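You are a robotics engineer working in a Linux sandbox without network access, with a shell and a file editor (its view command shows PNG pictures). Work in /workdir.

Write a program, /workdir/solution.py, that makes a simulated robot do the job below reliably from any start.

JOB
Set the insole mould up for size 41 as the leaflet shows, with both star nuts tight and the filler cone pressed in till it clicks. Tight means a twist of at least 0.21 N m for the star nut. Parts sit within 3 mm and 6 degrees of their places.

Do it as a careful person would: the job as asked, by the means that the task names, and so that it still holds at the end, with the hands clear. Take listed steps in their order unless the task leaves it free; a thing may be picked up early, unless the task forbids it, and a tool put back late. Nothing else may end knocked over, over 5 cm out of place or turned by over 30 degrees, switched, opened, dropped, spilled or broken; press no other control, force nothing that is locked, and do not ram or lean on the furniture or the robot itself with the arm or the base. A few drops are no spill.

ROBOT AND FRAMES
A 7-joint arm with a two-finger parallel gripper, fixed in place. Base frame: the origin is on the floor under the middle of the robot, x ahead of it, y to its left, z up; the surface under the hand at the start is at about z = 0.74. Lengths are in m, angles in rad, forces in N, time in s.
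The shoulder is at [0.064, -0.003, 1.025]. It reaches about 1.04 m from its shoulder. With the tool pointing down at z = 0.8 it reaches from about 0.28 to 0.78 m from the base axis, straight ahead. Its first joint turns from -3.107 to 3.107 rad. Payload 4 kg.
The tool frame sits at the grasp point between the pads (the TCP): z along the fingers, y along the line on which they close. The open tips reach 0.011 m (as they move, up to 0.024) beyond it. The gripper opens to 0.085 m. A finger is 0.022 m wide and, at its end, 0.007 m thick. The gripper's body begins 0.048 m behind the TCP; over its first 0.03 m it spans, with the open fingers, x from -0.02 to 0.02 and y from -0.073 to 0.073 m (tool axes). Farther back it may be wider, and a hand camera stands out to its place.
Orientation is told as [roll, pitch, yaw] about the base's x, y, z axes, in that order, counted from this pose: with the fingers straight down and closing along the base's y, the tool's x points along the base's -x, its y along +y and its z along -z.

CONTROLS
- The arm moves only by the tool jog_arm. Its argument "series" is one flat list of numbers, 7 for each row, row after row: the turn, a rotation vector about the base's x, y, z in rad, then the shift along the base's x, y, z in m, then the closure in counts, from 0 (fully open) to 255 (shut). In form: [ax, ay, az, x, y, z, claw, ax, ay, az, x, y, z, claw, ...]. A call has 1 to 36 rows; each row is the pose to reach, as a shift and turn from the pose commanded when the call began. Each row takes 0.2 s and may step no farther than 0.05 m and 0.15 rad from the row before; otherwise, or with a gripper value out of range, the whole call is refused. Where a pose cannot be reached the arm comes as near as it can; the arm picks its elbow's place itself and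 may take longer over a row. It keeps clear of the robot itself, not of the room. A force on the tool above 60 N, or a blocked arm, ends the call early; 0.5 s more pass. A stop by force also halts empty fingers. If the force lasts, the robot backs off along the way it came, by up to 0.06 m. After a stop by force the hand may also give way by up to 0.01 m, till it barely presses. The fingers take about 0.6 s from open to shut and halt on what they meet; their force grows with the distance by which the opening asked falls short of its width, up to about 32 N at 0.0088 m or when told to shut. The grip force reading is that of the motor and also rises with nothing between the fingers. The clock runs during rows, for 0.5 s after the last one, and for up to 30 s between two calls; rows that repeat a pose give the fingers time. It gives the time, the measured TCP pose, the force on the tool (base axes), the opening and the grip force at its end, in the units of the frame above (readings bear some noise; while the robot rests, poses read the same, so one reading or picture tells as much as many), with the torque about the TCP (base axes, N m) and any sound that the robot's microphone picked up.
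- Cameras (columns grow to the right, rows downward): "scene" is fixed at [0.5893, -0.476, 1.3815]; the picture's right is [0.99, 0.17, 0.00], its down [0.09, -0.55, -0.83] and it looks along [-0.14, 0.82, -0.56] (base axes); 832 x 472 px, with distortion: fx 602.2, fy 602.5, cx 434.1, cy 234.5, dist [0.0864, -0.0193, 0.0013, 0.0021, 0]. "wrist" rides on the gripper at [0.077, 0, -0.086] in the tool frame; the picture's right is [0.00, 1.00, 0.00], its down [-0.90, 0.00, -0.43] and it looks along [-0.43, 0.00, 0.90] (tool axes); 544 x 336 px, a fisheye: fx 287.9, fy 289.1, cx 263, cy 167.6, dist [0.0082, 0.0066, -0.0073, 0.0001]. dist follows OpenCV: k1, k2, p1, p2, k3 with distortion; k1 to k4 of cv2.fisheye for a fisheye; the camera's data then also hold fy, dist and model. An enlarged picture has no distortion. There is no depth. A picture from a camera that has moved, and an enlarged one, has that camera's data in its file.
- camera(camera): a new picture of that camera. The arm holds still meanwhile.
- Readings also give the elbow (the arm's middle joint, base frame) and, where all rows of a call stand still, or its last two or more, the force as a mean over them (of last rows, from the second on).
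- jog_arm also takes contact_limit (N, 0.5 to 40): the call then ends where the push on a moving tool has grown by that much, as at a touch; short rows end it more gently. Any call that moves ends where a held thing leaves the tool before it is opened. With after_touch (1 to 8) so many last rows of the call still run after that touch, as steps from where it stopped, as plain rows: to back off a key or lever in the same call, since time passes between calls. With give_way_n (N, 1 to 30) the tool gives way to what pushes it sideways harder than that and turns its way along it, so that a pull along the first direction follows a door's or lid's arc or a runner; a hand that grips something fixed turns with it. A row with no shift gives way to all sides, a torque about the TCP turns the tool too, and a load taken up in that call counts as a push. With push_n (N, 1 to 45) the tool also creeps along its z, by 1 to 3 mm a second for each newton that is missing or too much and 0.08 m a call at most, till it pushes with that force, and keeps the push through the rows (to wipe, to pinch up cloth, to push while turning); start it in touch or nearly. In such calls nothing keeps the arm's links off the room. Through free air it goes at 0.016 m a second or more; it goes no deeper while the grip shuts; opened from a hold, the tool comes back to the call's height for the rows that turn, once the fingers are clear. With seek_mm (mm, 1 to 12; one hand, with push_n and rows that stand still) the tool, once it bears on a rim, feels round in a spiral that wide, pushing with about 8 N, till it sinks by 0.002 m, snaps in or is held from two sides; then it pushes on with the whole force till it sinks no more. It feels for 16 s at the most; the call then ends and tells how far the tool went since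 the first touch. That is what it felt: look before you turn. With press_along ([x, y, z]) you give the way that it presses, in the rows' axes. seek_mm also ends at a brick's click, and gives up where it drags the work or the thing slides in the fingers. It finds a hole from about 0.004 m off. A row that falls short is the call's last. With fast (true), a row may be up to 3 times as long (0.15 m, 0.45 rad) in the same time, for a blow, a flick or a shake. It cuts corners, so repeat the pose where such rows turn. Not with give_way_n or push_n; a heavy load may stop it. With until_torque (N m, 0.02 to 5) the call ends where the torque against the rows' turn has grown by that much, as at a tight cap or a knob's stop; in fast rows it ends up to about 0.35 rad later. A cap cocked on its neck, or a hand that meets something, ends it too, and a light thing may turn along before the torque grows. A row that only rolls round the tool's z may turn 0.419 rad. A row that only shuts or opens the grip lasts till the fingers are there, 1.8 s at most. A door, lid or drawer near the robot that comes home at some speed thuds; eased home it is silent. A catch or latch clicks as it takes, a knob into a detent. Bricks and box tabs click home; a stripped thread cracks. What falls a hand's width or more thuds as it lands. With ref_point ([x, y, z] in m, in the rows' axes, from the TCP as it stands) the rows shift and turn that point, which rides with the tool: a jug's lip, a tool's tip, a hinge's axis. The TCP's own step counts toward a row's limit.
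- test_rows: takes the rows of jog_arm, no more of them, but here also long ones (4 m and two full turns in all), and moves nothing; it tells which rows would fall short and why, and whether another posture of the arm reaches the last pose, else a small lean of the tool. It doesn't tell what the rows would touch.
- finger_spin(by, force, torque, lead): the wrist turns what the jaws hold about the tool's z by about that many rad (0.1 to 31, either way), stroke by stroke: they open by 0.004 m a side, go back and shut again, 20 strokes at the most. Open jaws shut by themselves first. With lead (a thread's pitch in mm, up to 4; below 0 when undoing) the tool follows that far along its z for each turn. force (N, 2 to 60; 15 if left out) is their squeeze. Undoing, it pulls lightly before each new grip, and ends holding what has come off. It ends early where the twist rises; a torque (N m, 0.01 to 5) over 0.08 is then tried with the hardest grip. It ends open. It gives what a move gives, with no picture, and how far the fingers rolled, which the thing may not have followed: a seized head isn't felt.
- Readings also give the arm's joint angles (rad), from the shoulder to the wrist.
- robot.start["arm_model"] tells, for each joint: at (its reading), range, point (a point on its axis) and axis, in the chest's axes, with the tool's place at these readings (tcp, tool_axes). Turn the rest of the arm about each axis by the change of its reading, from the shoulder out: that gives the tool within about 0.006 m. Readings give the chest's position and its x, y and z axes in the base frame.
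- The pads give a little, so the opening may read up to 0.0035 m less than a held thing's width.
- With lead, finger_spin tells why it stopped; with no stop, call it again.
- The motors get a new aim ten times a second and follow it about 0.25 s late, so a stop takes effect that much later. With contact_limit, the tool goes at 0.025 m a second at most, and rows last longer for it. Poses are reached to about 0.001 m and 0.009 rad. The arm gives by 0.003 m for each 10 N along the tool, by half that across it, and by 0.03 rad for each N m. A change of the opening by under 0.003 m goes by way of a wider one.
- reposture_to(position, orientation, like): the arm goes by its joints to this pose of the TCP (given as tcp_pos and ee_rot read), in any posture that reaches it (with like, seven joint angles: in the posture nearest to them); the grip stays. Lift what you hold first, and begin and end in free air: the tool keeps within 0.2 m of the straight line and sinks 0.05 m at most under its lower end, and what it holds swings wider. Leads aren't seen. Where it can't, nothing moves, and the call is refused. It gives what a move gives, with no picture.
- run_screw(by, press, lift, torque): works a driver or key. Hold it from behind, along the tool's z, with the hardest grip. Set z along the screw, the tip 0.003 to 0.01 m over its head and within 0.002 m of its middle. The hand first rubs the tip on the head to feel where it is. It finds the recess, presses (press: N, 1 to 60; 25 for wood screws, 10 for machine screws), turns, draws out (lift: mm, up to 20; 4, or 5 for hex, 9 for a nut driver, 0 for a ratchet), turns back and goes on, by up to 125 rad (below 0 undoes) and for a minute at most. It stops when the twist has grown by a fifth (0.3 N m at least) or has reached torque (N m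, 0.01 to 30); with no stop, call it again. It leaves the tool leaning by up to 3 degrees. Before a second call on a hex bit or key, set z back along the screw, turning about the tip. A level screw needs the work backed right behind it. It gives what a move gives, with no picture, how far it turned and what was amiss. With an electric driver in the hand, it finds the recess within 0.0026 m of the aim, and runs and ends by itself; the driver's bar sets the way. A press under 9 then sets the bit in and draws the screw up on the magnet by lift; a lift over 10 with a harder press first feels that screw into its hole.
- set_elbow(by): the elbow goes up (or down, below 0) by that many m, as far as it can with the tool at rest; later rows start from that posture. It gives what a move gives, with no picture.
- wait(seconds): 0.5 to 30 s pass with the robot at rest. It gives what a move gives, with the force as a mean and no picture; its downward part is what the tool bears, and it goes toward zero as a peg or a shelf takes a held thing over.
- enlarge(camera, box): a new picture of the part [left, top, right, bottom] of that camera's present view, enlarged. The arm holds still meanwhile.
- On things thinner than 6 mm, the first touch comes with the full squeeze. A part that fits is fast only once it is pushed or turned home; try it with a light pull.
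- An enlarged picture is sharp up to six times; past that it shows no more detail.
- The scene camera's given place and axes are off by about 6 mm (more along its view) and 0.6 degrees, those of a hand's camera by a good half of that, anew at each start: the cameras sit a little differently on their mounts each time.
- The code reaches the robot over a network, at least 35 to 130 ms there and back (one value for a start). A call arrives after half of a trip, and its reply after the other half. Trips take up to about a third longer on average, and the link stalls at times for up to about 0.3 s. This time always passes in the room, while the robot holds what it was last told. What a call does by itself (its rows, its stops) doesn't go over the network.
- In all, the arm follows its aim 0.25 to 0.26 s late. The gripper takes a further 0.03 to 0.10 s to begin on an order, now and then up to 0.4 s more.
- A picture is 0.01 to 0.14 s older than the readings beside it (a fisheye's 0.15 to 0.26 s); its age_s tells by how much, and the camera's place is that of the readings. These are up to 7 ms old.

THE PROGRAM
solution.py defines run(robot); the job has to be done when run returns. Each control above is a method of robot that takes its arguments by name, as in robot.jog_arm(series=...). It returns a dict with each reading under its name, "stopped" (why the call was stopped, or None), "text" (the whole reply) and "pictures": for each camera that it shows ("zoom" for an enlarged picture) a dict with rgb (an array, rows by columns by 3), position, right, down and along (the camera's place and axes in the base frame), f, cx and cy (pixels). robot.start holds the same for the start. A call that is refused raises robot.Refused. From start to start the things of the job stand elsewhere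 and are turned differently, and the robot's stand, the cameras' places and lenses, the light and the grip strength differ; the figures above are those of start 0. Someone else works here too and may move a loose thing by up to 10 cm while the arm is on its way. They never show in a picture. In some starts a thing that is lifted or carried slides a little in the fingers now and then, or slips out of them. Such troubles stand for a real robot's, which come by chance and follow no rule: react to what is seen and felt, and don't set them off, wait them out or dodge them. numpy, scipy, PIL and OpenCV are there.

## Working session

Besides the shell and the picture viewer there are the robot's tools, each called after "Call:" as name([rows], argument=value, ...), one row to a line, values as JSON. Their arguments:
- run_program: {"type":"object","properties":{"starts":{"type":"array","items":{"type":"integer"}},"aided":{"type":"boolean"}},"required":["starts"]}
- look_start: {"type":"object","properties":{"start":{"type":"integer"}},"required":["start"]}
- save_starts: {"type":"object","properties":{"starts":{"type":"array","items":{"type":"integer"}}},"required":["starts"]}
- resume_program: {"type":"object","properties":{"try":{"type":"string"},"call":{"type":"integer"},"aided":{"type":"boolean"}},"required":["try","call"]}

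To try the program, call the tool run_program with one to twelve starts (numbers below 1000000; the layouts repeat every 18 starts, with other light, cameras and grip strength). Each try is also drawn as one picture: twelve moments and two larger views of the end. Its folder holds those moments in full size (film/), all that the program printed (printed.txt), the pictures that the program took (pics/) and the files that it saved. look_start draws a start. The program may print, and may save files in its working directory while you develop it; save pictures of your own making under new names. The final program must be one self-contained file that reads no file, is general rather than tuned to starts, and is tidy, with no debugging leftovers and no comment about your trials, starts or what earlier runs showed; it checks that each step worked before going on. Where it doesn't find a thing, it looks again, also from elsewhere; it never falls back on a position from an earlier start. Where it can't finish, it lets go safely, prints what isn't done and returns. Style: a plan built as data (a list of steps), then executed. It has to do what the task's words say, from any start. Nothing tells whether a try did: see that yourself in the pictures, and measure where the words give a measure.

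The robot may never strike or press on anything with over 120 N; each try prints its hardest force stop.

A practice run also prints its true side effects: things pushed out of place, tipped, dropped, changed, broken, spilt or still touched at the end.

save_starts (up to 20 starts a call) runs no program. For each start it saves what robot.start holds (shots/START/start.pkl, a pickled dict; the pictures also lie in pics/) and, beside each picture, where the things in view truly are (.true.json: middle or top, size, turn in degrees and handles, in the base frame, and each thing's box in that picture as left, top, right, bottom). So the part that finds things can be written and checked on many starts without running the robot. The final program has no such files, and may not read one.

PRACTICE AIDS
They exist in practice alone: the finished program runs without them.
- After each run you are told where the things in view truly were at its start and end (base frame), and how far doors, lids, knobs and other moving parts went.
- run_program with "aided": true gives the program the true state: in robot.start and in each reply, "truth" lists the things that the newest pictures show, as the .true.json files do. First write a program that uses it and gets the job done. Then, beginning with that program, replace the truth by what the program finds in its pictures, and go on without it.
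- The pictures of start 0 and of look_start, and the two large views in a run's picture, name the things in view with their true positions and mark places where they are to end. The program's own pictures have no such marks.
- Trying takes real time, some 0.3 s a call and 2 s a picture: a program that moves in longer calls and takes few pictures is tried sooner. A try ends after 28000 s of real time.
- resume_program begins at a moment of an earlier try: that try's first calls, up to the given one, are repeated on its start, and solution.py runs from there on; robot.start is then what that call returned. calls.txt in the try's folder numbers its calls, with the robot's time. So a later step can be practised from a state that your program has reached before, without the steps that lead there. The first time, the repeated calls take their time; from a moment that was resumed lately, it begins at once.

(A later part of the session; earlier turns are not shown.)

```bash
cd /workdir && cat src/50_vision.py src/60_bench.py src/70_world.py src/75_pilot.py
```

```text
# ---------------------------------------------------------------- fitting shapes to pictures

TONE_WEIGHTS = np.float32([1, 1, 0.6])
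RESTING = np.array([20 * MM, 20 * MM, 0, 0, 0, 15 * DEG])
MOUNT_PLAY = np.array([3 * MM, 3 * MM, 6 * MM, 0.4 * DEG, 0.4 * DEG, 0.4 * DEG])


def edge_search(view, area, points, across, roles, reach):
    """For each model edge: how far across it the picture's edge lies, and how plain that is (0 to 1)."""
    pixels = view.project(points)
    step = view.project(points + across * reach / 10) - pixels
    stride = np.linalg.norm(step, axis=1) + 1e-6
    softness = max(1.0, 1.6 * view.focal[0] / 1700)
    line_pixels = pixels[:, None] + np.arange(-12, 13)[:, None] * step[:, None]
    profile = view.sample(view.tones(max(0.8 * np.median(stride), 0.6 * softness)), line_pixels)
    change = (profile[:, 4:] - profile[:, :-4]) * np.maximum(1, 0.9 * softness / stride)[:, None, None]
    contrast = np.linalg.norm(change * TONE_WEIGHTS, axis=2)
    contrast *= np.select([roles[:, None] == DARK_INSIDE, roles[:, None] == LIGHT_INSIDE],
                          [change[..., 2] > 0, change[..., 2] < 0.02], 1)
    inner = contrast[:, 1:-1]
    peaks = (inner >= contrast[:, :-2]) & (inner > contrast[:, 2:])
    best = (peaks * np.sqrt(inner) * np.exp(-(np.arange(-9, 10) / 12) ** 2)).argmax(1)
    rows = np.arange(len(points))
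    before, top, after = (contrast[rows, best + k] for k in range(3))
    offset = (best - 9 + np.clip(0.5 * (after - before) / (2 * top - before - after + 1e-6), -1, 1)) * reach / 10
    usable = view.sample(area, line_pixels[:, [6, 18]]).min(1) > 0.5
    return offset, ramp(top, 0.02, 0.1) * peaks[rows, best], usable


def fit(kind, frame, views, play, reaches, axes=np.eye(3), hiding=(), floor=0.0, slop=0.3 * MM, calibrate=False):
    """Move a shape, within its play along and about the axes, onto its edges in the views.

    Gives the pose and the share of the edges that is found there.
    """
    mount = views[0].mount
    areas = [view.open_area(hiding, 0.008) for view in views]
    play = np.r_[play, MOUNT_PLAY * calibrate] + 1e-9
    state = np.r_[np.zeros(6), mount.offsets]
    moved = frame
    for reach in (*reaches, None):
        slopes, gaps, weights, support = [], [], [], []
        for view, area in zip(views, areas):
            points, across, roles = kind.edges(moved, view.eye)
            grain = max(slop, 0.6 / view.scale(moved[:3, 3]))
            span = max(reach or 0, 4 * grain)
            offset, plain, usable = edge_search(view, area, points, across, roles, span)
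            usable &= points[:, 2] > floor
            support.extend((plain * ramp(abs(offset), 2.5 * grain, 1.2 * grain))[usable])
            camera = view.frame[:3, :3]
            slope = np.c_[across @ axes, np.cross(points - moved[:3, 3], across) @ axes,
                          -across @ camera, -np.cross(points - view.eye, across) @ camera]
            slopes.append(slope[usable] / (span / 4))
            gaps.append(offset[usable] / (span / 4))
            weights.append(plain[usable])
        if reach is None:
            return moved, float(sum(support) / max(len(support), 20))
        slope, gap, weight = np.vstack(slopes) * play, np.concatenate(gaps), np.concatenate(weights)
        known = np.where(play > 1e-8, state / play, 0)
        change = np.zeros(12)
        for width in (4, 2, 1, 1):
            trust = 0.3 * weight / (1 + ((gap - slope @ change) / width) ** 2) ** 2
            change = np.linalg.solve((slope.T * trust) @ slope + np.eye(12), slope.T @ (trust * gap) - known)
        state = state + change * play
        moved = pose(frame[:3, 3] + axes @ state[:3], turn(axes @ state[3:6]) @ frame[:3, :3])
        if calibrate:
            mount.offsets = state[6:]


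def colour_match(kind, frame, view):
    """How well the shape's border parts its colour from the surroundings, from 0 to 1."""
    if kind.colour is None or kind is PLATE:
        return 1.0
    points, across, roles = kind.edges(frame, view.eye)
    points, across, tones = points[roles == BORDER], across[roles == BORDER], view.tones()
    inner, outer = (kind.colour(view.sample(tones, view.project(points + across * gap))) for gap in (-2 * MM, 2 * MM))
    return float(np.clip(inner.mean() - 0.7 * outer.mean(), 0, 1))


def sign_match(kind, frame, view):
    """How well the part's lettering or holes show where this pose puts them, from 0 to 1."""
    if kind.sign is None:
        return 1.0
    tone, spots, size, depth = kind.sign
    spots = np.array(spots) * MM
    if unit(view.eye - frame[:3, 3]) @ frame[:3, 2] < 0.25:
        return 0.4
    ring = at_height(outline(*circle(size * MM))[0], 0)
    tones = view.tones(0.15 * size * MM * view.scale(frame[:3, 3]))[..., tone].copy()
    middles, rings = view.project(carry(frame, spots)), view.project(carry(frame, spots[:, None] + ring))
    dips = np.median(view.sample(tones, rings), axis=1) - view.sample(tones, middles)
    return float(np.mean(np.where(view.sample(view.open_area(), middles) > 0.5, ramp(dips, 0, depth), 0.2)))


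def right_way_round(kind, frame, views):
    """Of the poses with the same outline, the one that the part's lettering or holes speak for."""
    if kind.sign is None:
        return frame
    flips = (0 * Z, Z) if kind is PLATE else (0 * Z, Z, X, Y)
    frames = [frame @ pose(rotation=turn(np.pi * axis)) for axis in flips]
    return max(frames, key=lambda frame: sum(sign_match(kind, frame, view) for view in views))


def stances(kind, place, floor):
    """The poses in which a part can rest on a level, at that place."""
    for down, period in kind.rests:
        for yaw in np.arange(0, period * DEG or 1e-3, min(10 * DEG, 5 * MM / kind.radius)):
            rotation = turn(Z * yaw) @ turn_onto(down, -Z)
            yield pose((*place[:2], floor + kind.height(rotation) - kind.sunk * (rotation[2, 2] > 0.9)), rotation)


def search_shape(kind, view, frames, half, floor=0.0):
    """Try each pose within half of its place; gives the two that match best for each way of lying."""
    centre = frames[0][:3, 3]
    chart = Chart([view], centre, half + 1.2 * kind.radius + 6 * MM, max(0.7 * MM, 1 / view.scale(centre)))
    tones, weight = chart.layers[0]
    seen = cv2.erode(np.float32(weight > 0), np.ones((7, 7)))
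    slopes = [ndimage.gaussian_filter(tones * TONE_WEIGHTS, (1, 1, 0), order=order) for order in ((1, 0, 0), (0, 1, 0))]
    edge_maps = []
    for angle in np.arange(8) * np.pi / 8:
        along, aside = (np.linalg.norm(slopes[0] * np.cos(a) + slopes[1] * np.sin(a), axis=2) for a in (angle, angle + np.pi / 2))
        edge_maps.append(seen * np.maximum(along - aside, 0) / (along + 0.025))
    colour_map = chart.share(kind.colour) / 2 if kind.colour else None
    results = {}
    for frame in frames:
        points, across, roles = kind.edges(frame, view.eye)
        points, across, roles = (array[points[:, 2] > floor] for array in (points, across, roles))
        flat = view.eye + (points - view.eye) * (centre[2] - view.eye[2]) / (points[:, 2:] - view.eye[2]) - frame[:3, 3] * (1, 1, 0)
        sectors = np.int32(np.round(np.arctan2(across[:, 1], across[:, 0]) * 8 / np.pi)) % 8
        scores = chart.sweep([edge_maps[k] for k in sectors], flat, np.full(len(flat), 1 / (len(flat) + 12)), half)
        if kind.colour:
            rim, out = flat[roles == BORDER][::2], across[roles == BORDER][::2] * 2 * MM
            signs = np.repeat([1, -1], len(rim)) / len(rim)
            scores += 0.6 * chart.sweep(itertools.repeat(colour_map), np.vstack([rim - out, rim + out]), signs, half)
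        place = chart.place(scores, np.unravel_index(scores.argmax(), scores.shape))
        results.setdefault(tuple(frame[2].round(3)), []).append((scores.max(), pose((*place[:2], frame[2, 3]), frame[:3, :3])))
    return [frame for found in results.values() for _, frame in sorted(found, key=lambda result: -result[0])[:2]]


# ---------------------------------------------------------------- finding things on the bench

BENCH_MIDDLE = np.array([0.42, 0.4, 0.0])


def border_test(shape, z, gap, colour):
    """Samples (colour, z, points, weights) that tell a patch of a colour from its surroundings; sizes in mm."""
    points, normals = outline(*shape, step=np.ptp(shape[0], axis=0).sum() / 16)
    signs = np.repeat([1, -1], len(points)) / len(points)
    return colour, z, np.vstack([points - gap * normals, points + gap * normals]), signs


def leaflet_test():
    tests = [(PALE, 0, [(x, y) for y in (10, -14) for x in range(-190, 191, 38)], np.repeat([1, -1], 11) / 22)]
    for z in (30, 90):
        tests.append((PALE, z, [(x, z / np.tan(62 * DEG)) for x in (-200, -100, 0, 100, 200, -225, 225)],
                      np.array([2, 1, 1, 1, 2, -3, -3]) / 24))
    return tests


PATTERNS = {
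    LEAFLET: leaflet_test(),
    MOULD: [border_test(rectangle(310, 144, 8), MOULD_TOP, 8, PALE),
            (DARK_GREY, CAVITY_FLOOR, [HEEL_AT, ARCH_AT, PLUG_AT, BALL_AT, TOE_AT], np.full(5, 0.1))],
    PARTS_BOARD: [border_test(rectangle(190, 290, 8), 15, 8, WOOD)],
    LID_BOARD: [border_test(rectangle(240, 310, 8), 7, 8, not_green)],
    PLATE: [border_test(rectangle(66, 22, 3), 55, 7, BLACK)],
}


def search_pattern(kind, views, hiding, keep=3):
    """Level poses at which a large thing's pattern of colours shows, the likeliest first."""
    cell = 3 * MM if kind is PLATE else 5 * MM
    charts = {z: Chart(views, BENCH_MIDDLE + Z * (BENCH_Z + z * MM), 0.62 if kind is PLATE else 0.74, cell, hiding)
              for _, z, _, _ in PATTERNS[kind]}
    tests = [(charts[z], charts[z].share(colour), at_height(np.array(points) * MM, 0), weights)
             for colour, z, points, weights in PATTERNS[kind]]
    yaws = np.arange(0, 360, 3) * DEG if kind in (LEAFLET, MOULD) else np.arange(0, 180, 6 if kind is PLATE else 3) * DEG
    best, best_yaw = -np.inf, 0
    for yaw in yaws:
        scores = sum(chart.sweep(itertools.repeat(image), points @ turn(Z * yaw).T, weights, 0.52)
                     for chart, image, points, weights in tests)
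        best, best_yaw = np.maximum(scores, best), np.where(scores > best, yaw, best_yaw)
    return [flat_pose(*place[:2], BENCH_Z, best_yaw[index]) for _, place, index in tests[0][0].peaks(best, 40 * MM)[:keep]]


def find_fixture(kind, views, hiding=()):
    """The large thing of that kind, fitted to the views; None if it does not show."""
    stance = LEAFLET_STANCE if kind is LEAFLET else np.eye(4)
    results = []
    for rank, frame in enumerate(search_pattern(kind, views, hiding)):
        for flip in (0, np.pi)[:1 if kind is LEAFLET else 2]:
            start = frame @ flat_pose(0, 0, 0, flip) @ stance
            found, support = fit(kind, start, views, RESTING, np.array([14, 10, 6, 4]) * MM, hiding=hiding, slop=2 * MM)
            results.append((support * 0.85 ** rank, found))
    quality, frame = max(results, key=lambda result: result[0], default=(0, None))
    return Thing(kind, frame) if quality > 0.4 else None


def colour_spots(kind, chart):
    """Places where a patch of a small part's colour and size lies on the work top, the likeliest first."""
    reach = round((kind.radius + 14 * MM) / chart.cell)
    distance = np.hypot(*np.mgrid[-reach:reach + 1, -reach:reach + 1]) * chart.cell
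    disc, ring = (np.float32(mask / mask.sum()) for mask in
                  (distance < 0.5 * kind.radius, (distance > kind.radius + 5 * MM) & (distance < reach * chart.cell)))
    patch = np.where(chart.weight > 0.05, (chart.share(kind.colour or STEEL) + 1) / 2, 0)
    scores = (cv2.filter2D(patch, -1, disc) - cv2.filter2D(patch, -1, ring)) * (0.3 + 0.7 * ramp(cv2.filter2D(chart.work_top, -1, ring), 0.2, 0.7))
    return [(score, place) for score, place, _ in chart.peaks(scores, 22 * MM) if score > 0.15]




# ---------------------------------------------------------------- what stands where

NEAR, AROUND, WIDE = 2, 9, 30  # mm of room to the sides


class Relief:
    """A map of how high the things on the bench stand, with a wall where the work space ends."""
    CORNER, CELLS = np.array([-0.4, -0.5]), 1600

    def __init__(self, things, shoulder):
        self.heights = np.full((self.CELLS, self.CELLS), BENCH_Z + 0.16, np.float32)
        cv2.circle(self.heights, self.cells(shoulder).tolist(), 900, BENCH_Z, -1)
        layers = [layer for thing in things for layer in self.layers(thing)]
        for height, polygons in sorted(layers, key=lambda layer: layer[0]):
            cv2.fillPoly(self.heights, polygons, float(height))
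        self.grown = {0: self.heights}

    def cells(self, points):
        return np.clip(np.int32(np.round((points[..., :2] - self.CORNER) / MM)), 0, self.CELLS - 1)

    def layers(self, thing):
        for solid in thing.kind.solids:
            skin = carry(thing.frame, solid.skin)
            levels = np.linspace(skin[:, 2].min(), skin[:, 2].max(), 2 + int(np.ptp(skin[:, 2]) / (8 * MM)))
            for low, high in zip(levels, levels[1:]):
                hull = cv2.convexHull(self.cells(skin[skin[:, 2] >= low]))
                if thing.kind.hollow and solid is thing.kind.solids[0]:
                    cavity = carry(thing.frame, thing.kind.hollow.rings[1])
                    yield BENCH_Z + CAVITY_FLOOR * MM, [hull]
                    yield high, [hull, self.cells(cavity)]
                else:
                    yield high, [hull]

    def under(self, points, room=0):
        """The height of the highest thing within that room (mm) of each point."""
        if room not in self.grown:
            shape = cv2.MORPH_RECT if room == WIDE else cv2.MORPH_ELLIPSE
            self.grown[room] = cv2.dilate(self.heights, cv2.getStructuringElement(shape, (2 * room + 1,) * 2))
        cells = self.cells(points)
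        return self.grown[room][cells[..., 1], cells[..., 0]]

    def gap(self, points, room):
        return points[..., 2] - self.under(points, room)

    def clears(self, tool, opening, least):
        """Whether the hand keeps clear of everything in that pose, its tips by that much at least."""
        points, room = hand_skin(round(opening / MM))
        points = carry(tool, points)
        gaps = np.where(room > 5 * MM, self.gap(points, AROUND), self.gap(points, NEAR))
        return bool((gaps > np.maximum(room, least)).all())

    def levels(self, centre, half):
        """The heights of the surfaces round a place on which a part could lie."""
        (left, top), (right, bottom) = self.cells(centre[:2] - half), self.cells(centre[:2] + half)
        heights, areas = np.unique(np.round(self.heights[top:bottom, left:right], 3), return_counts=True)
        return [float(height) for height in heights[(areas > 150) & (heights < BENCH_Z + 45 * MM)]] or [BENCH_Z]


class Bench:
    """All that is known to be on the bench."""

    def __init__(self, shoulder):
        self.shoulder, self.things, self.chart = shoulder, [], None

    def all(self, *kinds):
        return [thing for thing in self.things if thing.kind in kinds]

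    @property
    def mould(self):
        return self.all(MOULD)[0]

    @property
    def seated(self):
        return [thing for thing in self.things if thing.seat is not None]

    @property
    def loose(self):
        return [thing for thing in self.things if thing.seat is None and thing.kind not in FIXTURES]

    def move_mould(self, frame):
        self.mould.frame = frame
        for thing in self.seated:
            thing.frame = frame @ thing.seat

    def relief(self, without=None):
        return Relief([thing for thing in self.things if thing is not without], self.shoulder)

    def ground(self, without=None):
        """The relief of the large things alone, on which the small ones may lie."""
        return Relief([thing for thing in self.all(*FIXTURES, PLATE) if thing is not without], self.shoulder)

    def free_spot(self, part):
        """A place on the bare bench, in easy reach and near the part, with room for the hand."""
        points = self.chart.points
        bare = (self.chart.share(BENCH_GREEN) > 0.3) | (np.linalg.norm((points - part.position)[..., :2], axis=2) < 25 * MM)
        bare &= self.relief(part).under(points) < BENCH_Z + MM
        room = ndimage.distance_transform_edt(bare) * self.chart.cell
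        radius = np.linalg.norm((points - self.shoulder)[..., :2], axis=2)
        merit = (6 * np.minimum(room, 75 * MM) - 2 * np.maximum(abs(radius - 0.52) - 0.08, 0)
                 - 0.15 * np.linalg.norm(points - part.position, axis=2))
        return points[np.unravel_index(merit.argmax(), merit.shape)] * (1, 1, 0) + BENCH_Z * Z


# ---------------------------------------------------------------- planning a grip

PAD_HALF = 11 * MM
PITCHES = np.array([-52, -45, -37, -30, -25, -20, -15, -10, -5, 0, 5, 10, 15, 20, 25, 30, 37, 45, 52]) * DEG
DEPTHS = np.array([2.7, 4, 5, 6, 7, 8.5, 10, 12, 15, 19, 24]) * MM
SLIDES = np.array([0, -5, 5, -8, 8]) * MM
GAP_TO_LEAVE = 6 * MM
ROOMY, CRAMPED = (13 * MM, 1.4 * MM), (7 * MM, 0.0)  # how much wider the fingers open, and the room under their tips
BACK_OFF = 35 * MM
MOST_LEAN = 60 * DEG


@dataclass
class Move:
    """How to take a part from where it lies to a goal."""
    cost: float
    width: float
    opening: float
    grip: np.ndarray  # the part's pose in the tool frame
    goal: np.ndarray


def backed(tool, distance=BACK_OFF):
    return tool @ pose(-distance * Z)


def contact_patch(solid, across):
    """The width between pads that close along a line, and points midway between where they meet the solid."""
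    along = solid.skin @ across
    first = X if abs(across[2]) > 0.5 else cross(across, Z)
    basis = np.array([first, cross(first, across)])
    side = min((solid.skin[along < along.min() + 0.1 * MM], solid.skin[along > along.max() - 0.1 * MM]), key=len) @ basis.T
    steps = [np.linspace(low, high, 1 + round((high - low) / MM)) for low, high in zip(side.min(0), side.max(0))]
    points = np.array(list(itertools.product(*steps))) @ basis + across * (along.min() + along.max()) / 2
    return np.ptp(along), points[solid.distance(points) < 0.3 * MM]


def grips(part):
    """Ways to take hold of the part as it lies, each as a cost, a width and the tool's pose."""
    down = -part.frame[2, :3]
    for across in part.kind.grips:
        if abs(across @ down) > 0.5:
            continue
        width, patch = contact_patch(part.kind.solids[0], across)
        middle = patch.mean(0)
        straight = Z * np.sign(down[2]) if abs(down[2]) > 0.9 else unit(down - (down @ across) * across)
        for pitch, slide in itertools.product(PITCHES, SLIDES):
            axis = turn(across * pitch) @ straight
            side = cross(across, axis)
            sideways, deep = (patch - middle) @ side - slide, (patch - middle) @ axis
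            for depth in DEPTHS[DEPTHS < np.ptp(deep) + 7 * MM]:
                tip = deep.min() + depth
                bites = np.minimum(tip - deep, PAD_HALF - abs(sideways))
                covered = patch[bites >= 0]
                if bites.max() < 2.5 * MM or length(np.ptp(covered, axis=0)) < 3.5 * MM:
                    continue
                cost = 3 * MM / bites.max() + 3 * MM / length(np.ptp(covered, axis=0)) + abs(slide) / (60 * MM) - depth
                position = middle + slide * side + (tip - tip_reach(width)) * axis
                for way in (1, -1):
                    yield cost, width, part.frame @ pose(position, np.c_[way * side, way * across, axis])


def tip_corners(widths, gap):
    """For each width, the corners of the space that the finger tips sweep as they open by the gap."""
    corners = [(np.full_like(widths, x), way * (widths / 2 + out), tip_reach(widths))
               for x in (-PAD_HALF, PAD_HALF) for out in (0, gap / 2 + 7 * MM) for way in (1, -1)]
    return np.array(corners).transpose(2, 0, 1)


def plan_move(part, goals, rise, room, relief, reach, tool):
    """The best grip that works where the part lies and at one of the goals (cost, pose); None if there is none.

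    At the goal the hand must also reach that much higher.
    """
    options, (gap_to_take, least) = list(grips(part)), room
    if not options or not goals:
        return None
    costs, widths, picks = (np.array(column) for column in zip(*options))

    def rate(motion, gap):
        tools = motion @ picks
        lean, spare = np.arccos(np.clip(-tools[:, 2, 2], -1, 1)), reach.spare(tools)
        points = tip_corners(widths, gap) @ tools[:, :3, :3].transpose(0, 2, 1) + tools[:, None, :3, 3]
        possible = (lean < MOST_LEAN) & (spare > 0) & (relief.gap(points, NEAR).min(1) > least)
        cost = 0.5 * (lean / (40 * DEG)) ** 2 + 0.2 * ramp(spare, 25 * MM, 0) + 0.1 * (relief.gap(points, AROUND).min(1) < 0)
        return np.where(possible, cost, np.inf)

    def workable(tool, width, gap, rise):
        return (min(reach.slack(tool), reach.slack(shifted(tool, rise * Z)), reach.slack(backed(tool, 15 * MM))) > 0
                and all(relief.clears(*hand, least) for hand in ((tool, width), (tool, width + gap), (backed(tool), width + gap))))

    @lru_cache(maxsize=None)
    def can_take(index):
        fingers = carry(inverse(part.frame) @ backed(picks[index], -2 * MM), hand_skin(round(widths[index] / MM) + 4)[0])
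        return workable(picks[index], widths[index], gap_to_take, 15 * MM) and part.kind.distance(fingers).min() > 0

    costs = costs + rate(np.eye(4), gap_to_take) - 0.01 * picks[:, :3, 0] @ tool[:3, 0]
    costs, widths, picks = (array[np.isfinite(costs)] for array in (costs, widths, picks))
    if not len(costs):
        return None
    motions = [goal @ inverse(part.frame) for _, goal in goals]
    totals = np.array([costs + cost + rate(motion, GAP_TO_LEAVE) - 0.01 * motion[0, 0]
                       for (cost, _), motion in zip(goals, motions)])
    for flat in np.argsort(totals, axis=None)[:np.isfinite(totals).sum()]:
        choice, index = np.unravel_index(flat, totals.shape)
        if can_take(index) and workable(motions[choice] @ picks[index], widths[index], GAP_TO_LEAVE, rise):
            return Move(totals[choice, index], widths[index], widths[index] + gap_to_take,
                        inverse(picks[index]) @ part.frame, goals[choice][1])
    return None


def stagings(part, spot, inward):
    """Poses (with costs) in which to put a part down at a spot, the cheaper the nearer they leave it to upright."""
    kind, down = part.kind, -part.frame[2, :3]
    if kind.two_sided and down[2] > 0:
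        rests = [rest * (1, 1, -1) for rest, _ in kind.rests]
    else:
        rests = [rest for rest, _ in kind.rests]
    upright, goals = rests[0], []
    for rest in rests:
        if rest is not upright and not kind.grips[0][2] and kind.period < 60:
            rest = turn(Z * heading(down)) @ rest
        tilt = angle_between(rest, upright)
        if tilt > angle_between(down, upright) + 0.3 or (rest is upright and not kind.steady):
            continue
        for lean in {0, kind.steady / 2, kind.steady} if rest is upright and angle_between(down, rest) > 1 else {0}:
            held_down = turn(unit(cross(rest, down)) * lean) @ rest
            rotation = turn_onto(part.frame[:3, :3] @ held_down, -Z) @ part.frame[:3, :3]
            for yaw in np.arange(0, 360, 30) * DEG:
                turned = turn(Z * yaw) @ rotation
                facing = np.sin(tilt) * (1 - turned @ -upright @ inward) * (not kind.two_sided)
                goals.append((2 * tilt + lean + 0.4 * facing, pose(spot + kind.height(turned) * Z, turned)))
    return goals


# ---------------------------------------------------------------- getting about

SIGHT = unit(np.array([-0.25, 0, 1]))  # from the camera to what it looks at, in the tool's axes
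HEADROOM = 15 * MM


class Pilot:
    """Takes the hand, and what it holds, over the things on the bench."""

    def __init__(self, arm, reach, bench, camera):
        self.arm, self.reach, self.bench, self.camera = arm, reach, bench, camera
        self.held, self.move = None, None

    def check_hold(self):
        """Make sure that the part is still between the fingers."""
        if self.held is None:
            return
        part, part.frame = self.held, self.arm.tool @ self.move.grip
        if self.arm.width < self.move.width / 2:
            self.held, part.views = None, None
            part.frame = shifted(part.frame, Z * (self.bench.ground(part).under(part.position) + 10 * MM - part.position[2]))
            raise Setback(f"the {part.kind.name} left the fingers")

    def expect(self, arrived, trouble):
        self.check_hold()
        if not arrived:
            raise Setback(trouble)

    def feel_to(self, target, rest=2):
        arrived = self.arm.straight(target, 10 * MM, rest, contact_limit=6)
        self.expect(arrived or length(self.arm.position - target[:3, 3]) < 1.5 * MM, "the hand met something on its way")

    def travel(self, target, descend=True):
        """Up, across and, by feel, down to the target."""
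        arm, relief = self.arm, self.bench.relief(self.held)
        points = hand_skin(round(arm.width / MM))[0]
        if self.held:
            points = np.vstack([points, carry(self.move.grip, self.held.kind.skin)])
        path = [arm.aim] + self.reach.arc(arm.aim, target, (30 if self.held else 42) * MM)
        cruise = HEADROOM + max(step[2, 3] - relief.gap(carry(step, points), WIDE).min() for step in path)
        path = [self.reach.drawn_in(shifted(step, max(cruise - step[2, 3], 0) * Z)) for step in path]
        arrived = arm.follow(line(arm.aim, path[0], 20 * MM) + path[1:], rest=2)
        self.expect(arrived, "the arm was stopped on its way")
        if descend and length(path[-1][:3, 3] - target[:3, 3]) > MM / 10:
            self.feel_to(target)

    def go_and_look(self, point, distance, rolls=range(30, 331, 30)):
        """Bring the camera to that distance from a point, at the handiest of these rolls (degrees)."""
        relief, azimuth, now = self.bench.relief(), self.reach.azimuth(point), self.reach.split(self.arm.aim)[3]
        skin, options = hand_skin(round(self.arm.width / MM))[0], []
        for roll, lean in itertools.product(np.array(rolls) * DEG, np.array([0, 12, 24, 36]) * DEG):
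            rotation = self.reach.join(azimuth, 0, 0, roll, 0, -lean)[:3, :3]
            tool = pose(point - rotation @ (distance * SIGHT + self.camera.offset[:3, 3]), rotation)
            if self.reach.slack(tool) > 0.1 and relief.gap(carry(tool, skin), WIDE).min() > HEADROOM:
                options.append((lean + 0.1 * abs(roll - now) + 0.05 * abs(roll - np.pi), tool))
        if options:
            self.travel(min(options, key=lambda option: option[0])[1])
        return bool(options)
```

```bash
cd /workdir && cat src/80_finder.py
```

```text
# ---------------------------------------------------------------- looking for things

SURVEY_AZIMUTHS = (8, 30, 52, 74, 96)
CALIBRATION_LOOKS = ((320, 0.32, 0), (265, 0.15, -45), (210, 0.32, 0), (150, 0.15, 45), (95, 0.32, 0), (40, 0.15, 0))
COLOURED = (HEEL, ARCH, PLUG, BALL, TOE, CONE, NUT, NUT)
FINE = np.array([3, 2, 1, 1]) * MM
COARSE = np.r_[6 * MM, 4 * MM, FINE]
LOOSELY = np.array([8 * MM, 8 * MM, 8 * MM, 15 * DEG, 15 * DEG, 15 * DEG])
TILTS = [np.eye(3)] + [turn(25 * DEG * level(angle * DEG)) for angle in range(0, 360, 60)]
FAINT_MATCH, GOOD_MATCH, PLAIN_MATCH = 0.3, 0.45, 0.8


@dataclass
class Match:
    """A pose of a part, how well it suits the views, and the level under which the part is hidden."""
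    quality: float
    rank: float
    frame: np.ndarray
    floor: float


def match(kind, frame, views, play, floor, trust=1.0):
    frame, support = fit(kind, frame, views, play, FINE if play is RESTING else COARSE, floor=floor)
    frame = right_way_round(kind, frame, views)
    colour, sign = (np.mean([test(kind, frame, view) for view in views]) for test in (colour_match, sign_match))
    quality = trust * support * (0.3 + 0.7 * colour)
    return Match(quality, quality * (0.7 + 0.3 * sign), frame, floor)


def recognise(kind, views, place, half, ground):
    """The best match for a part within half of a place. With several views it need not lie level."""
    matches, view = [], views[0]
    floors = ground.levels(place, half + kind.radius)
    if kind is PLATE and len(views) > 1:
        floors += [floors[-1] + 15 * MM, floors[-1] + 30 * MM]
    for floor in floors:
        spot = place if kind is PLATE else view.on_level(view.project(place), floor + 10 * MM)
        hidden = floor + (MM if kind.sunk else -MM)
        for frame in search_shape(kind, view, list(stances(kind, spot, floor)), half, hidden):
            foot = carry(frame, kind.skin * (1 if kind is PLATE else 0.3))
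            borne = abs(ground.under(foot).max() - floor) < 2 * MM
            matches.append(match(kind, right_way_round(kind, frame, views), views, RESTING, hidden, 0.7 + 0.3 * borne))
    matches.sort(key=lambda found: -found.rank)
    if len(views) > 1 and (matches[0].quality < PLAIN_MATCH or kind is PLATE):
        for found, tilt in itertools.product(matches[:4], TILTS[:1] if kind is PLATE else TILTS):
            tilted = pose(found.frame[:3, 3], tilt @ found.frame[:3, :3])
            matches.append(match(kind, tilted, views, LOOSELY, found.floor, 0.92))
    return max(matches, key=lambda found: found.rank)


class Finder:
    """Keeps the knowledge of the bench up to date."""

    def __init__(self, pilot):
        self.pilot, self.arm, self.reach = pilot, pilot.arm, pilot.reach
        self.bench, self.camera = pilot.bench, pilot.camera

    def overview(self):
        """Pictures of the whole bench from high up."""
        views = []
        for azimuth in SURVEY_AZIMUTHS:
            tool = self.reach.join(azimuth * DEG - 0.12, 0.52, 1.03, 270 * DEG, 0.25, -0.1)
            if self.bench.things:
                self.pilot.travel(tool)
            else:
                if not views:
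                    self.arm.reposture(tool, self.reach.joints(tool))
                self.arm.follow(self.reach.arc(self.arm.aim, tool, 42 * MM), rest=3)
            views.append(self.camera.whole())
        return views

    def note_fixtures(self, views, *kinds):
        for kind in kinds:
            others = [thing for thing in self.bench.things if thing.kind is not kind]
            self.bench.things = others + list(filter(None, [find_fixture(kind, views, others)]))

    def survey(self):
        """Find the mould, calibrate the camera on it and take stock of everything else."""
        views = self.overview()
        self.camera.mount.balance(views)
        self.bench.things = []
        self.note_fixtures(views, LEAFLET, MOULD)
        if not self.bench.all(MOULD):
            raise Setback("the mould is not in sight")
        self.calibrate()
        self.note_fixtures(views, LEAFLET, PARTS_BOARD, LID_BOARD)
        self.sort_out(views)
        for part in sorted(self.bench.loose, key=lambda part: self.reach.azimuth(part.position)):
            self.examine(part, part.position, all_round=part.kind is PLATE)

    def calibrate(self):
        """Measure the mould and the camera's true place on the hand together, from all round."""
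        mould, views = self.bench.mould, []
        for roll, distance, along in CALIBRATION_LOOKS:
            point = carry(mould.frame, np.array([along, 0, MOULD_TOP]) * MM)
            if self.pilot.go_and_look(point, distance, (roll, roll - 15, roll + 15)):
                views.append(self.camera.close_up(point, distance / 2))
        if len(views) < 3:
            raise Setback("the mould is out of reach")
        mould.frame, support = fit(MOULD, mould.frame, views, RESTING, np.r_[12 * MM, 8 * MM, COARSE, MM], calibrate=True)
        if support < GOOD_MATCH:
            raise Setback("the mould does not look as it should")

    def spots(self, kind, views):
        """Places where a part of that kind seems to lie, the likeliest first."""
        leaflet, mould = self.bench.all(LEAFLET), self.bench.all(MOULD)
        if kind is PLATE:
            return [frame[:3, 3] + 40 * MM * Z for frame in search_pattern(PLATE, views, leaflet + mould)]
        grey = kind.colour in (None, DARK_GREY)
        chart = Chart(views, BENCH_MIDDLE + Z * (BENCH_Z + 16 * MM), 0.56, 2.5 * MM, leaflet + mould * grey)
        return [place for _, place in colour_spots(kind, chart)]

    def board_places(self, kind):
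        """Where the parts board keeps things of that kind, whichever way round it lies."""
        return [carry(board.frame, np.array([way * x, way * y, 28]) * MM) for board in self.bench.all(PARTS_BOARD)
                for way in (1, -1) for other, (x, y) in BOARD_PLACES if other is kind]

    def unclaimed(self, places, part=None):
        """The places at which no other part of a like colour is known to be."""
        others = [thing for thing in self.bench.things if thing.kind not in FIXTURES and thing is not part]
        claims = [(thing.position, 0.05 if thing.kind is PLATE else thing.kind.radius + 10 * MM) for thing in others
                  if thing.kind.colour in (None, BLACK, DARK_GREY) or thing.kind is getattr(part, "kind", None)]
        return [place for place in places if all(length((place - centre)[:2]) > radius for centre, radius in claims)]

    def sort_out(self, views):
        """Note roughly where each part is."""
        bench = self.bench
        bench.chart = Chart(views, BENCH_MIDDLE + BENCH_Z * Z, 0.56, 4 * MM)
        for kind in (PLATE, *COLOURED, PIN, PIN, SPARE_PLUG):
            places = self.unclaimed(self.spots(kind, views) if kind.colour else self.board_places(kind))
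            if places:
                bench.things.append(Thing(kind, pose(places[0])))
            for board in bench.all(PARTS_BOARD) * (kind is PLUG and bool(places)):
                if carry(inverse(board.frame), places[0])[1] > 0:
                    board.frame = board.frame @ flat_pose(0, 0, 0, np.pi)

    def look_at(self, kind, place, half, **where_from):
        """A close look at a place in a list, which is empty if the camera cannot get there."""
        if not self.pilot.go_and_look(place, 0.3 if kind is PLATE else 0.21, **where_from):
            return []
        return [self.camera.close_up(place, half + 1.2 * kind.radius)]

    def examine(self, part, place, half=28 * MM, all_round=True):
        """Look closely at a place, from more sides if asked or in doubt; tells whether the part is there."""
        kind, ground = part.kind, self.bench.ground(part)
        views = self.look_at(kind, place, half)
        found = recognise(kind, views, place, half, ground) if views else None
        if not found or found.quality < FAINT_MATCH or not self.unclaimed([found.frame[:3, 3]], part):
            return False
        if all_round or found.quality < 0.7 or (kind.sign and found.frame[2, 2] < 0.9):
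            place, roll = found.frame[:3, 3], self.reach.split(self.arm.aim)[3] / DEG
            for swing in sorted((120, 240), key=lambda swing: abs((roll + swing) % 360 - roll)):
                views += self.look_at(kind, place, 15 * MM, rolls=(roll + swing + np.array([0, -25, 25])) % 360)
            found = recognise(kind, views, place, 15 * MM, ground)
        if found.quality < GOOD_MATCH:
            return False
        part.frame, part.views = found.frame, views
        return True

    def leads(self, part):
        """Places to look for a part and how widely, from where it was last known to be to anywhere on the bench."""
        last, near, far = part.position, 28 * MM, 70 * MM
        yield last, near
        if self.pilot.go_and_look(last, 0.33):
            nearby = [place for place in self.spots(part.kind, [self.camera.whole()]) if length(place - last) < 0.25]
            yield from ((place, near) for place in self.unclaimed(nearby, part)[:3])
        yield last, far
        places = self.spots(part.kind, self.overview())[:8] + self.board_places(part.kind)
        yield from ((place, near) for place in self.unclaimed(places, part))
        yield from ((carry(self.bench.mould.frame, np.array([x, 0, MOULD_TOP]) * MM), far) for x in (-100, 0, 100))

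    def locate(self, part):
        self.arm.open_to(FULL_OPENING)
        if not any(self.examine(part, place, half) for place, half in self.leads(part)):
            raise Setback(f"the {part.kind.name} is not in sight")

    def close_up(self, part):
        return self.camera.close_up(part.position, 1.2 * part.kind.radius + 8 * MM)

    def confirm(self, part):
        """Look at the part once more from here; tells whether it still lies as it was found."""
        kind, view = part.kind, self.close_up(part)
        floor = self.bench.ground(part).under(part.position) + (MM if kind.sunk else -MM) if kind is not PLATE else 0.0
        frame, support = fit(kind, part.frame, [view], RESTING, np.r_[4 * MM, FINE], floor=floor)
        if support < (0.35 if kind is PLATE else 0.6):
            return False
        part.frame = frame
        return True

    def fit_base(self, base, views, play, reaches):
        """Fit the mould, or the plate on it, to what shows of it between the parts."""
        parts = [thing for thing in (*self.bench.seated, self.pilot.held) if thing and thing.kind is not PLATE]
        return fit(base.kind, base.frame, views, play, reaches, hiding=parts)

    def mould_is_in_place(self):
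        """Whether the mould is where it was, as seen from here."""
        mould = self.bench.mould
        frame, support = self.fit_base(mould, [self.camera.whole()], RESTING, FINE)
        motion = frame @ inverse(mould.frame)
        return support > 0.5 and length(carry(motion, self.arm.position) - self.arm.position) < 1.3 * MM

    def refind_mould(self):
        """Measure the mould anew, wherever it has got to."""
        mould = self.bench.mould
        for _ in range(2):
            views = [self.camera.whole() for roll in (270, 90)
                     if self.pilot.go_and_look(mould.position, 0.3, (roll, roll - 40, roll + 40))]
            frame, support = self.fit_base(mould, views, RESTING, np.r_[10 * MM, COARSE]) if views else (None, 0)
            if support > 0.6:
                return self.bench.move_mould(frame)
            found = find_fixture(MOULD, self.overview(), self.bench.all(LEAFLET))
            if found:
                turned = found.frame[:3, 0] @ mould.frame[:3, 0] < 0
                self.bench.move_mould(found.frame @ flat_pose(0, 0, 0, np.pi * turned))
        raise Setback("the mould is not in sight")

    def sits(self, part, view):
        """Whether the view shows the part where it is thought to be in the mould; if so, its pose is refined."""
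        kind = part.kind
        floor = BENCH_Z + {PIN: MOULD_TOP, CONE: PLATE_TOP}.get(kind, CAVITY_FLOOR) * MM
        hiding = [thing for thing in self.bench.seated if thing is not part and thing.kind is not PLATE
                  and length(thing.position - view.eye) < length(part.position - view.eye)]
        frame, support = fit(kind, part.frame, [view], RESTING, FINE, floor=floor, hiding=hiding)
        if (support < (0.4 if kind is PLATE else 0.7) or length(frame[:3, 3] - part.position) > 1.6 * MM
                or (kind.period >= 180 and length(rotvec(frame @ inverse(part.frame))) > 4 * DEG)
                or (kind is PLUG and sign_match(kind, frame, view) < 0.45)):
            return False
        part.frame = frame
        return True
```

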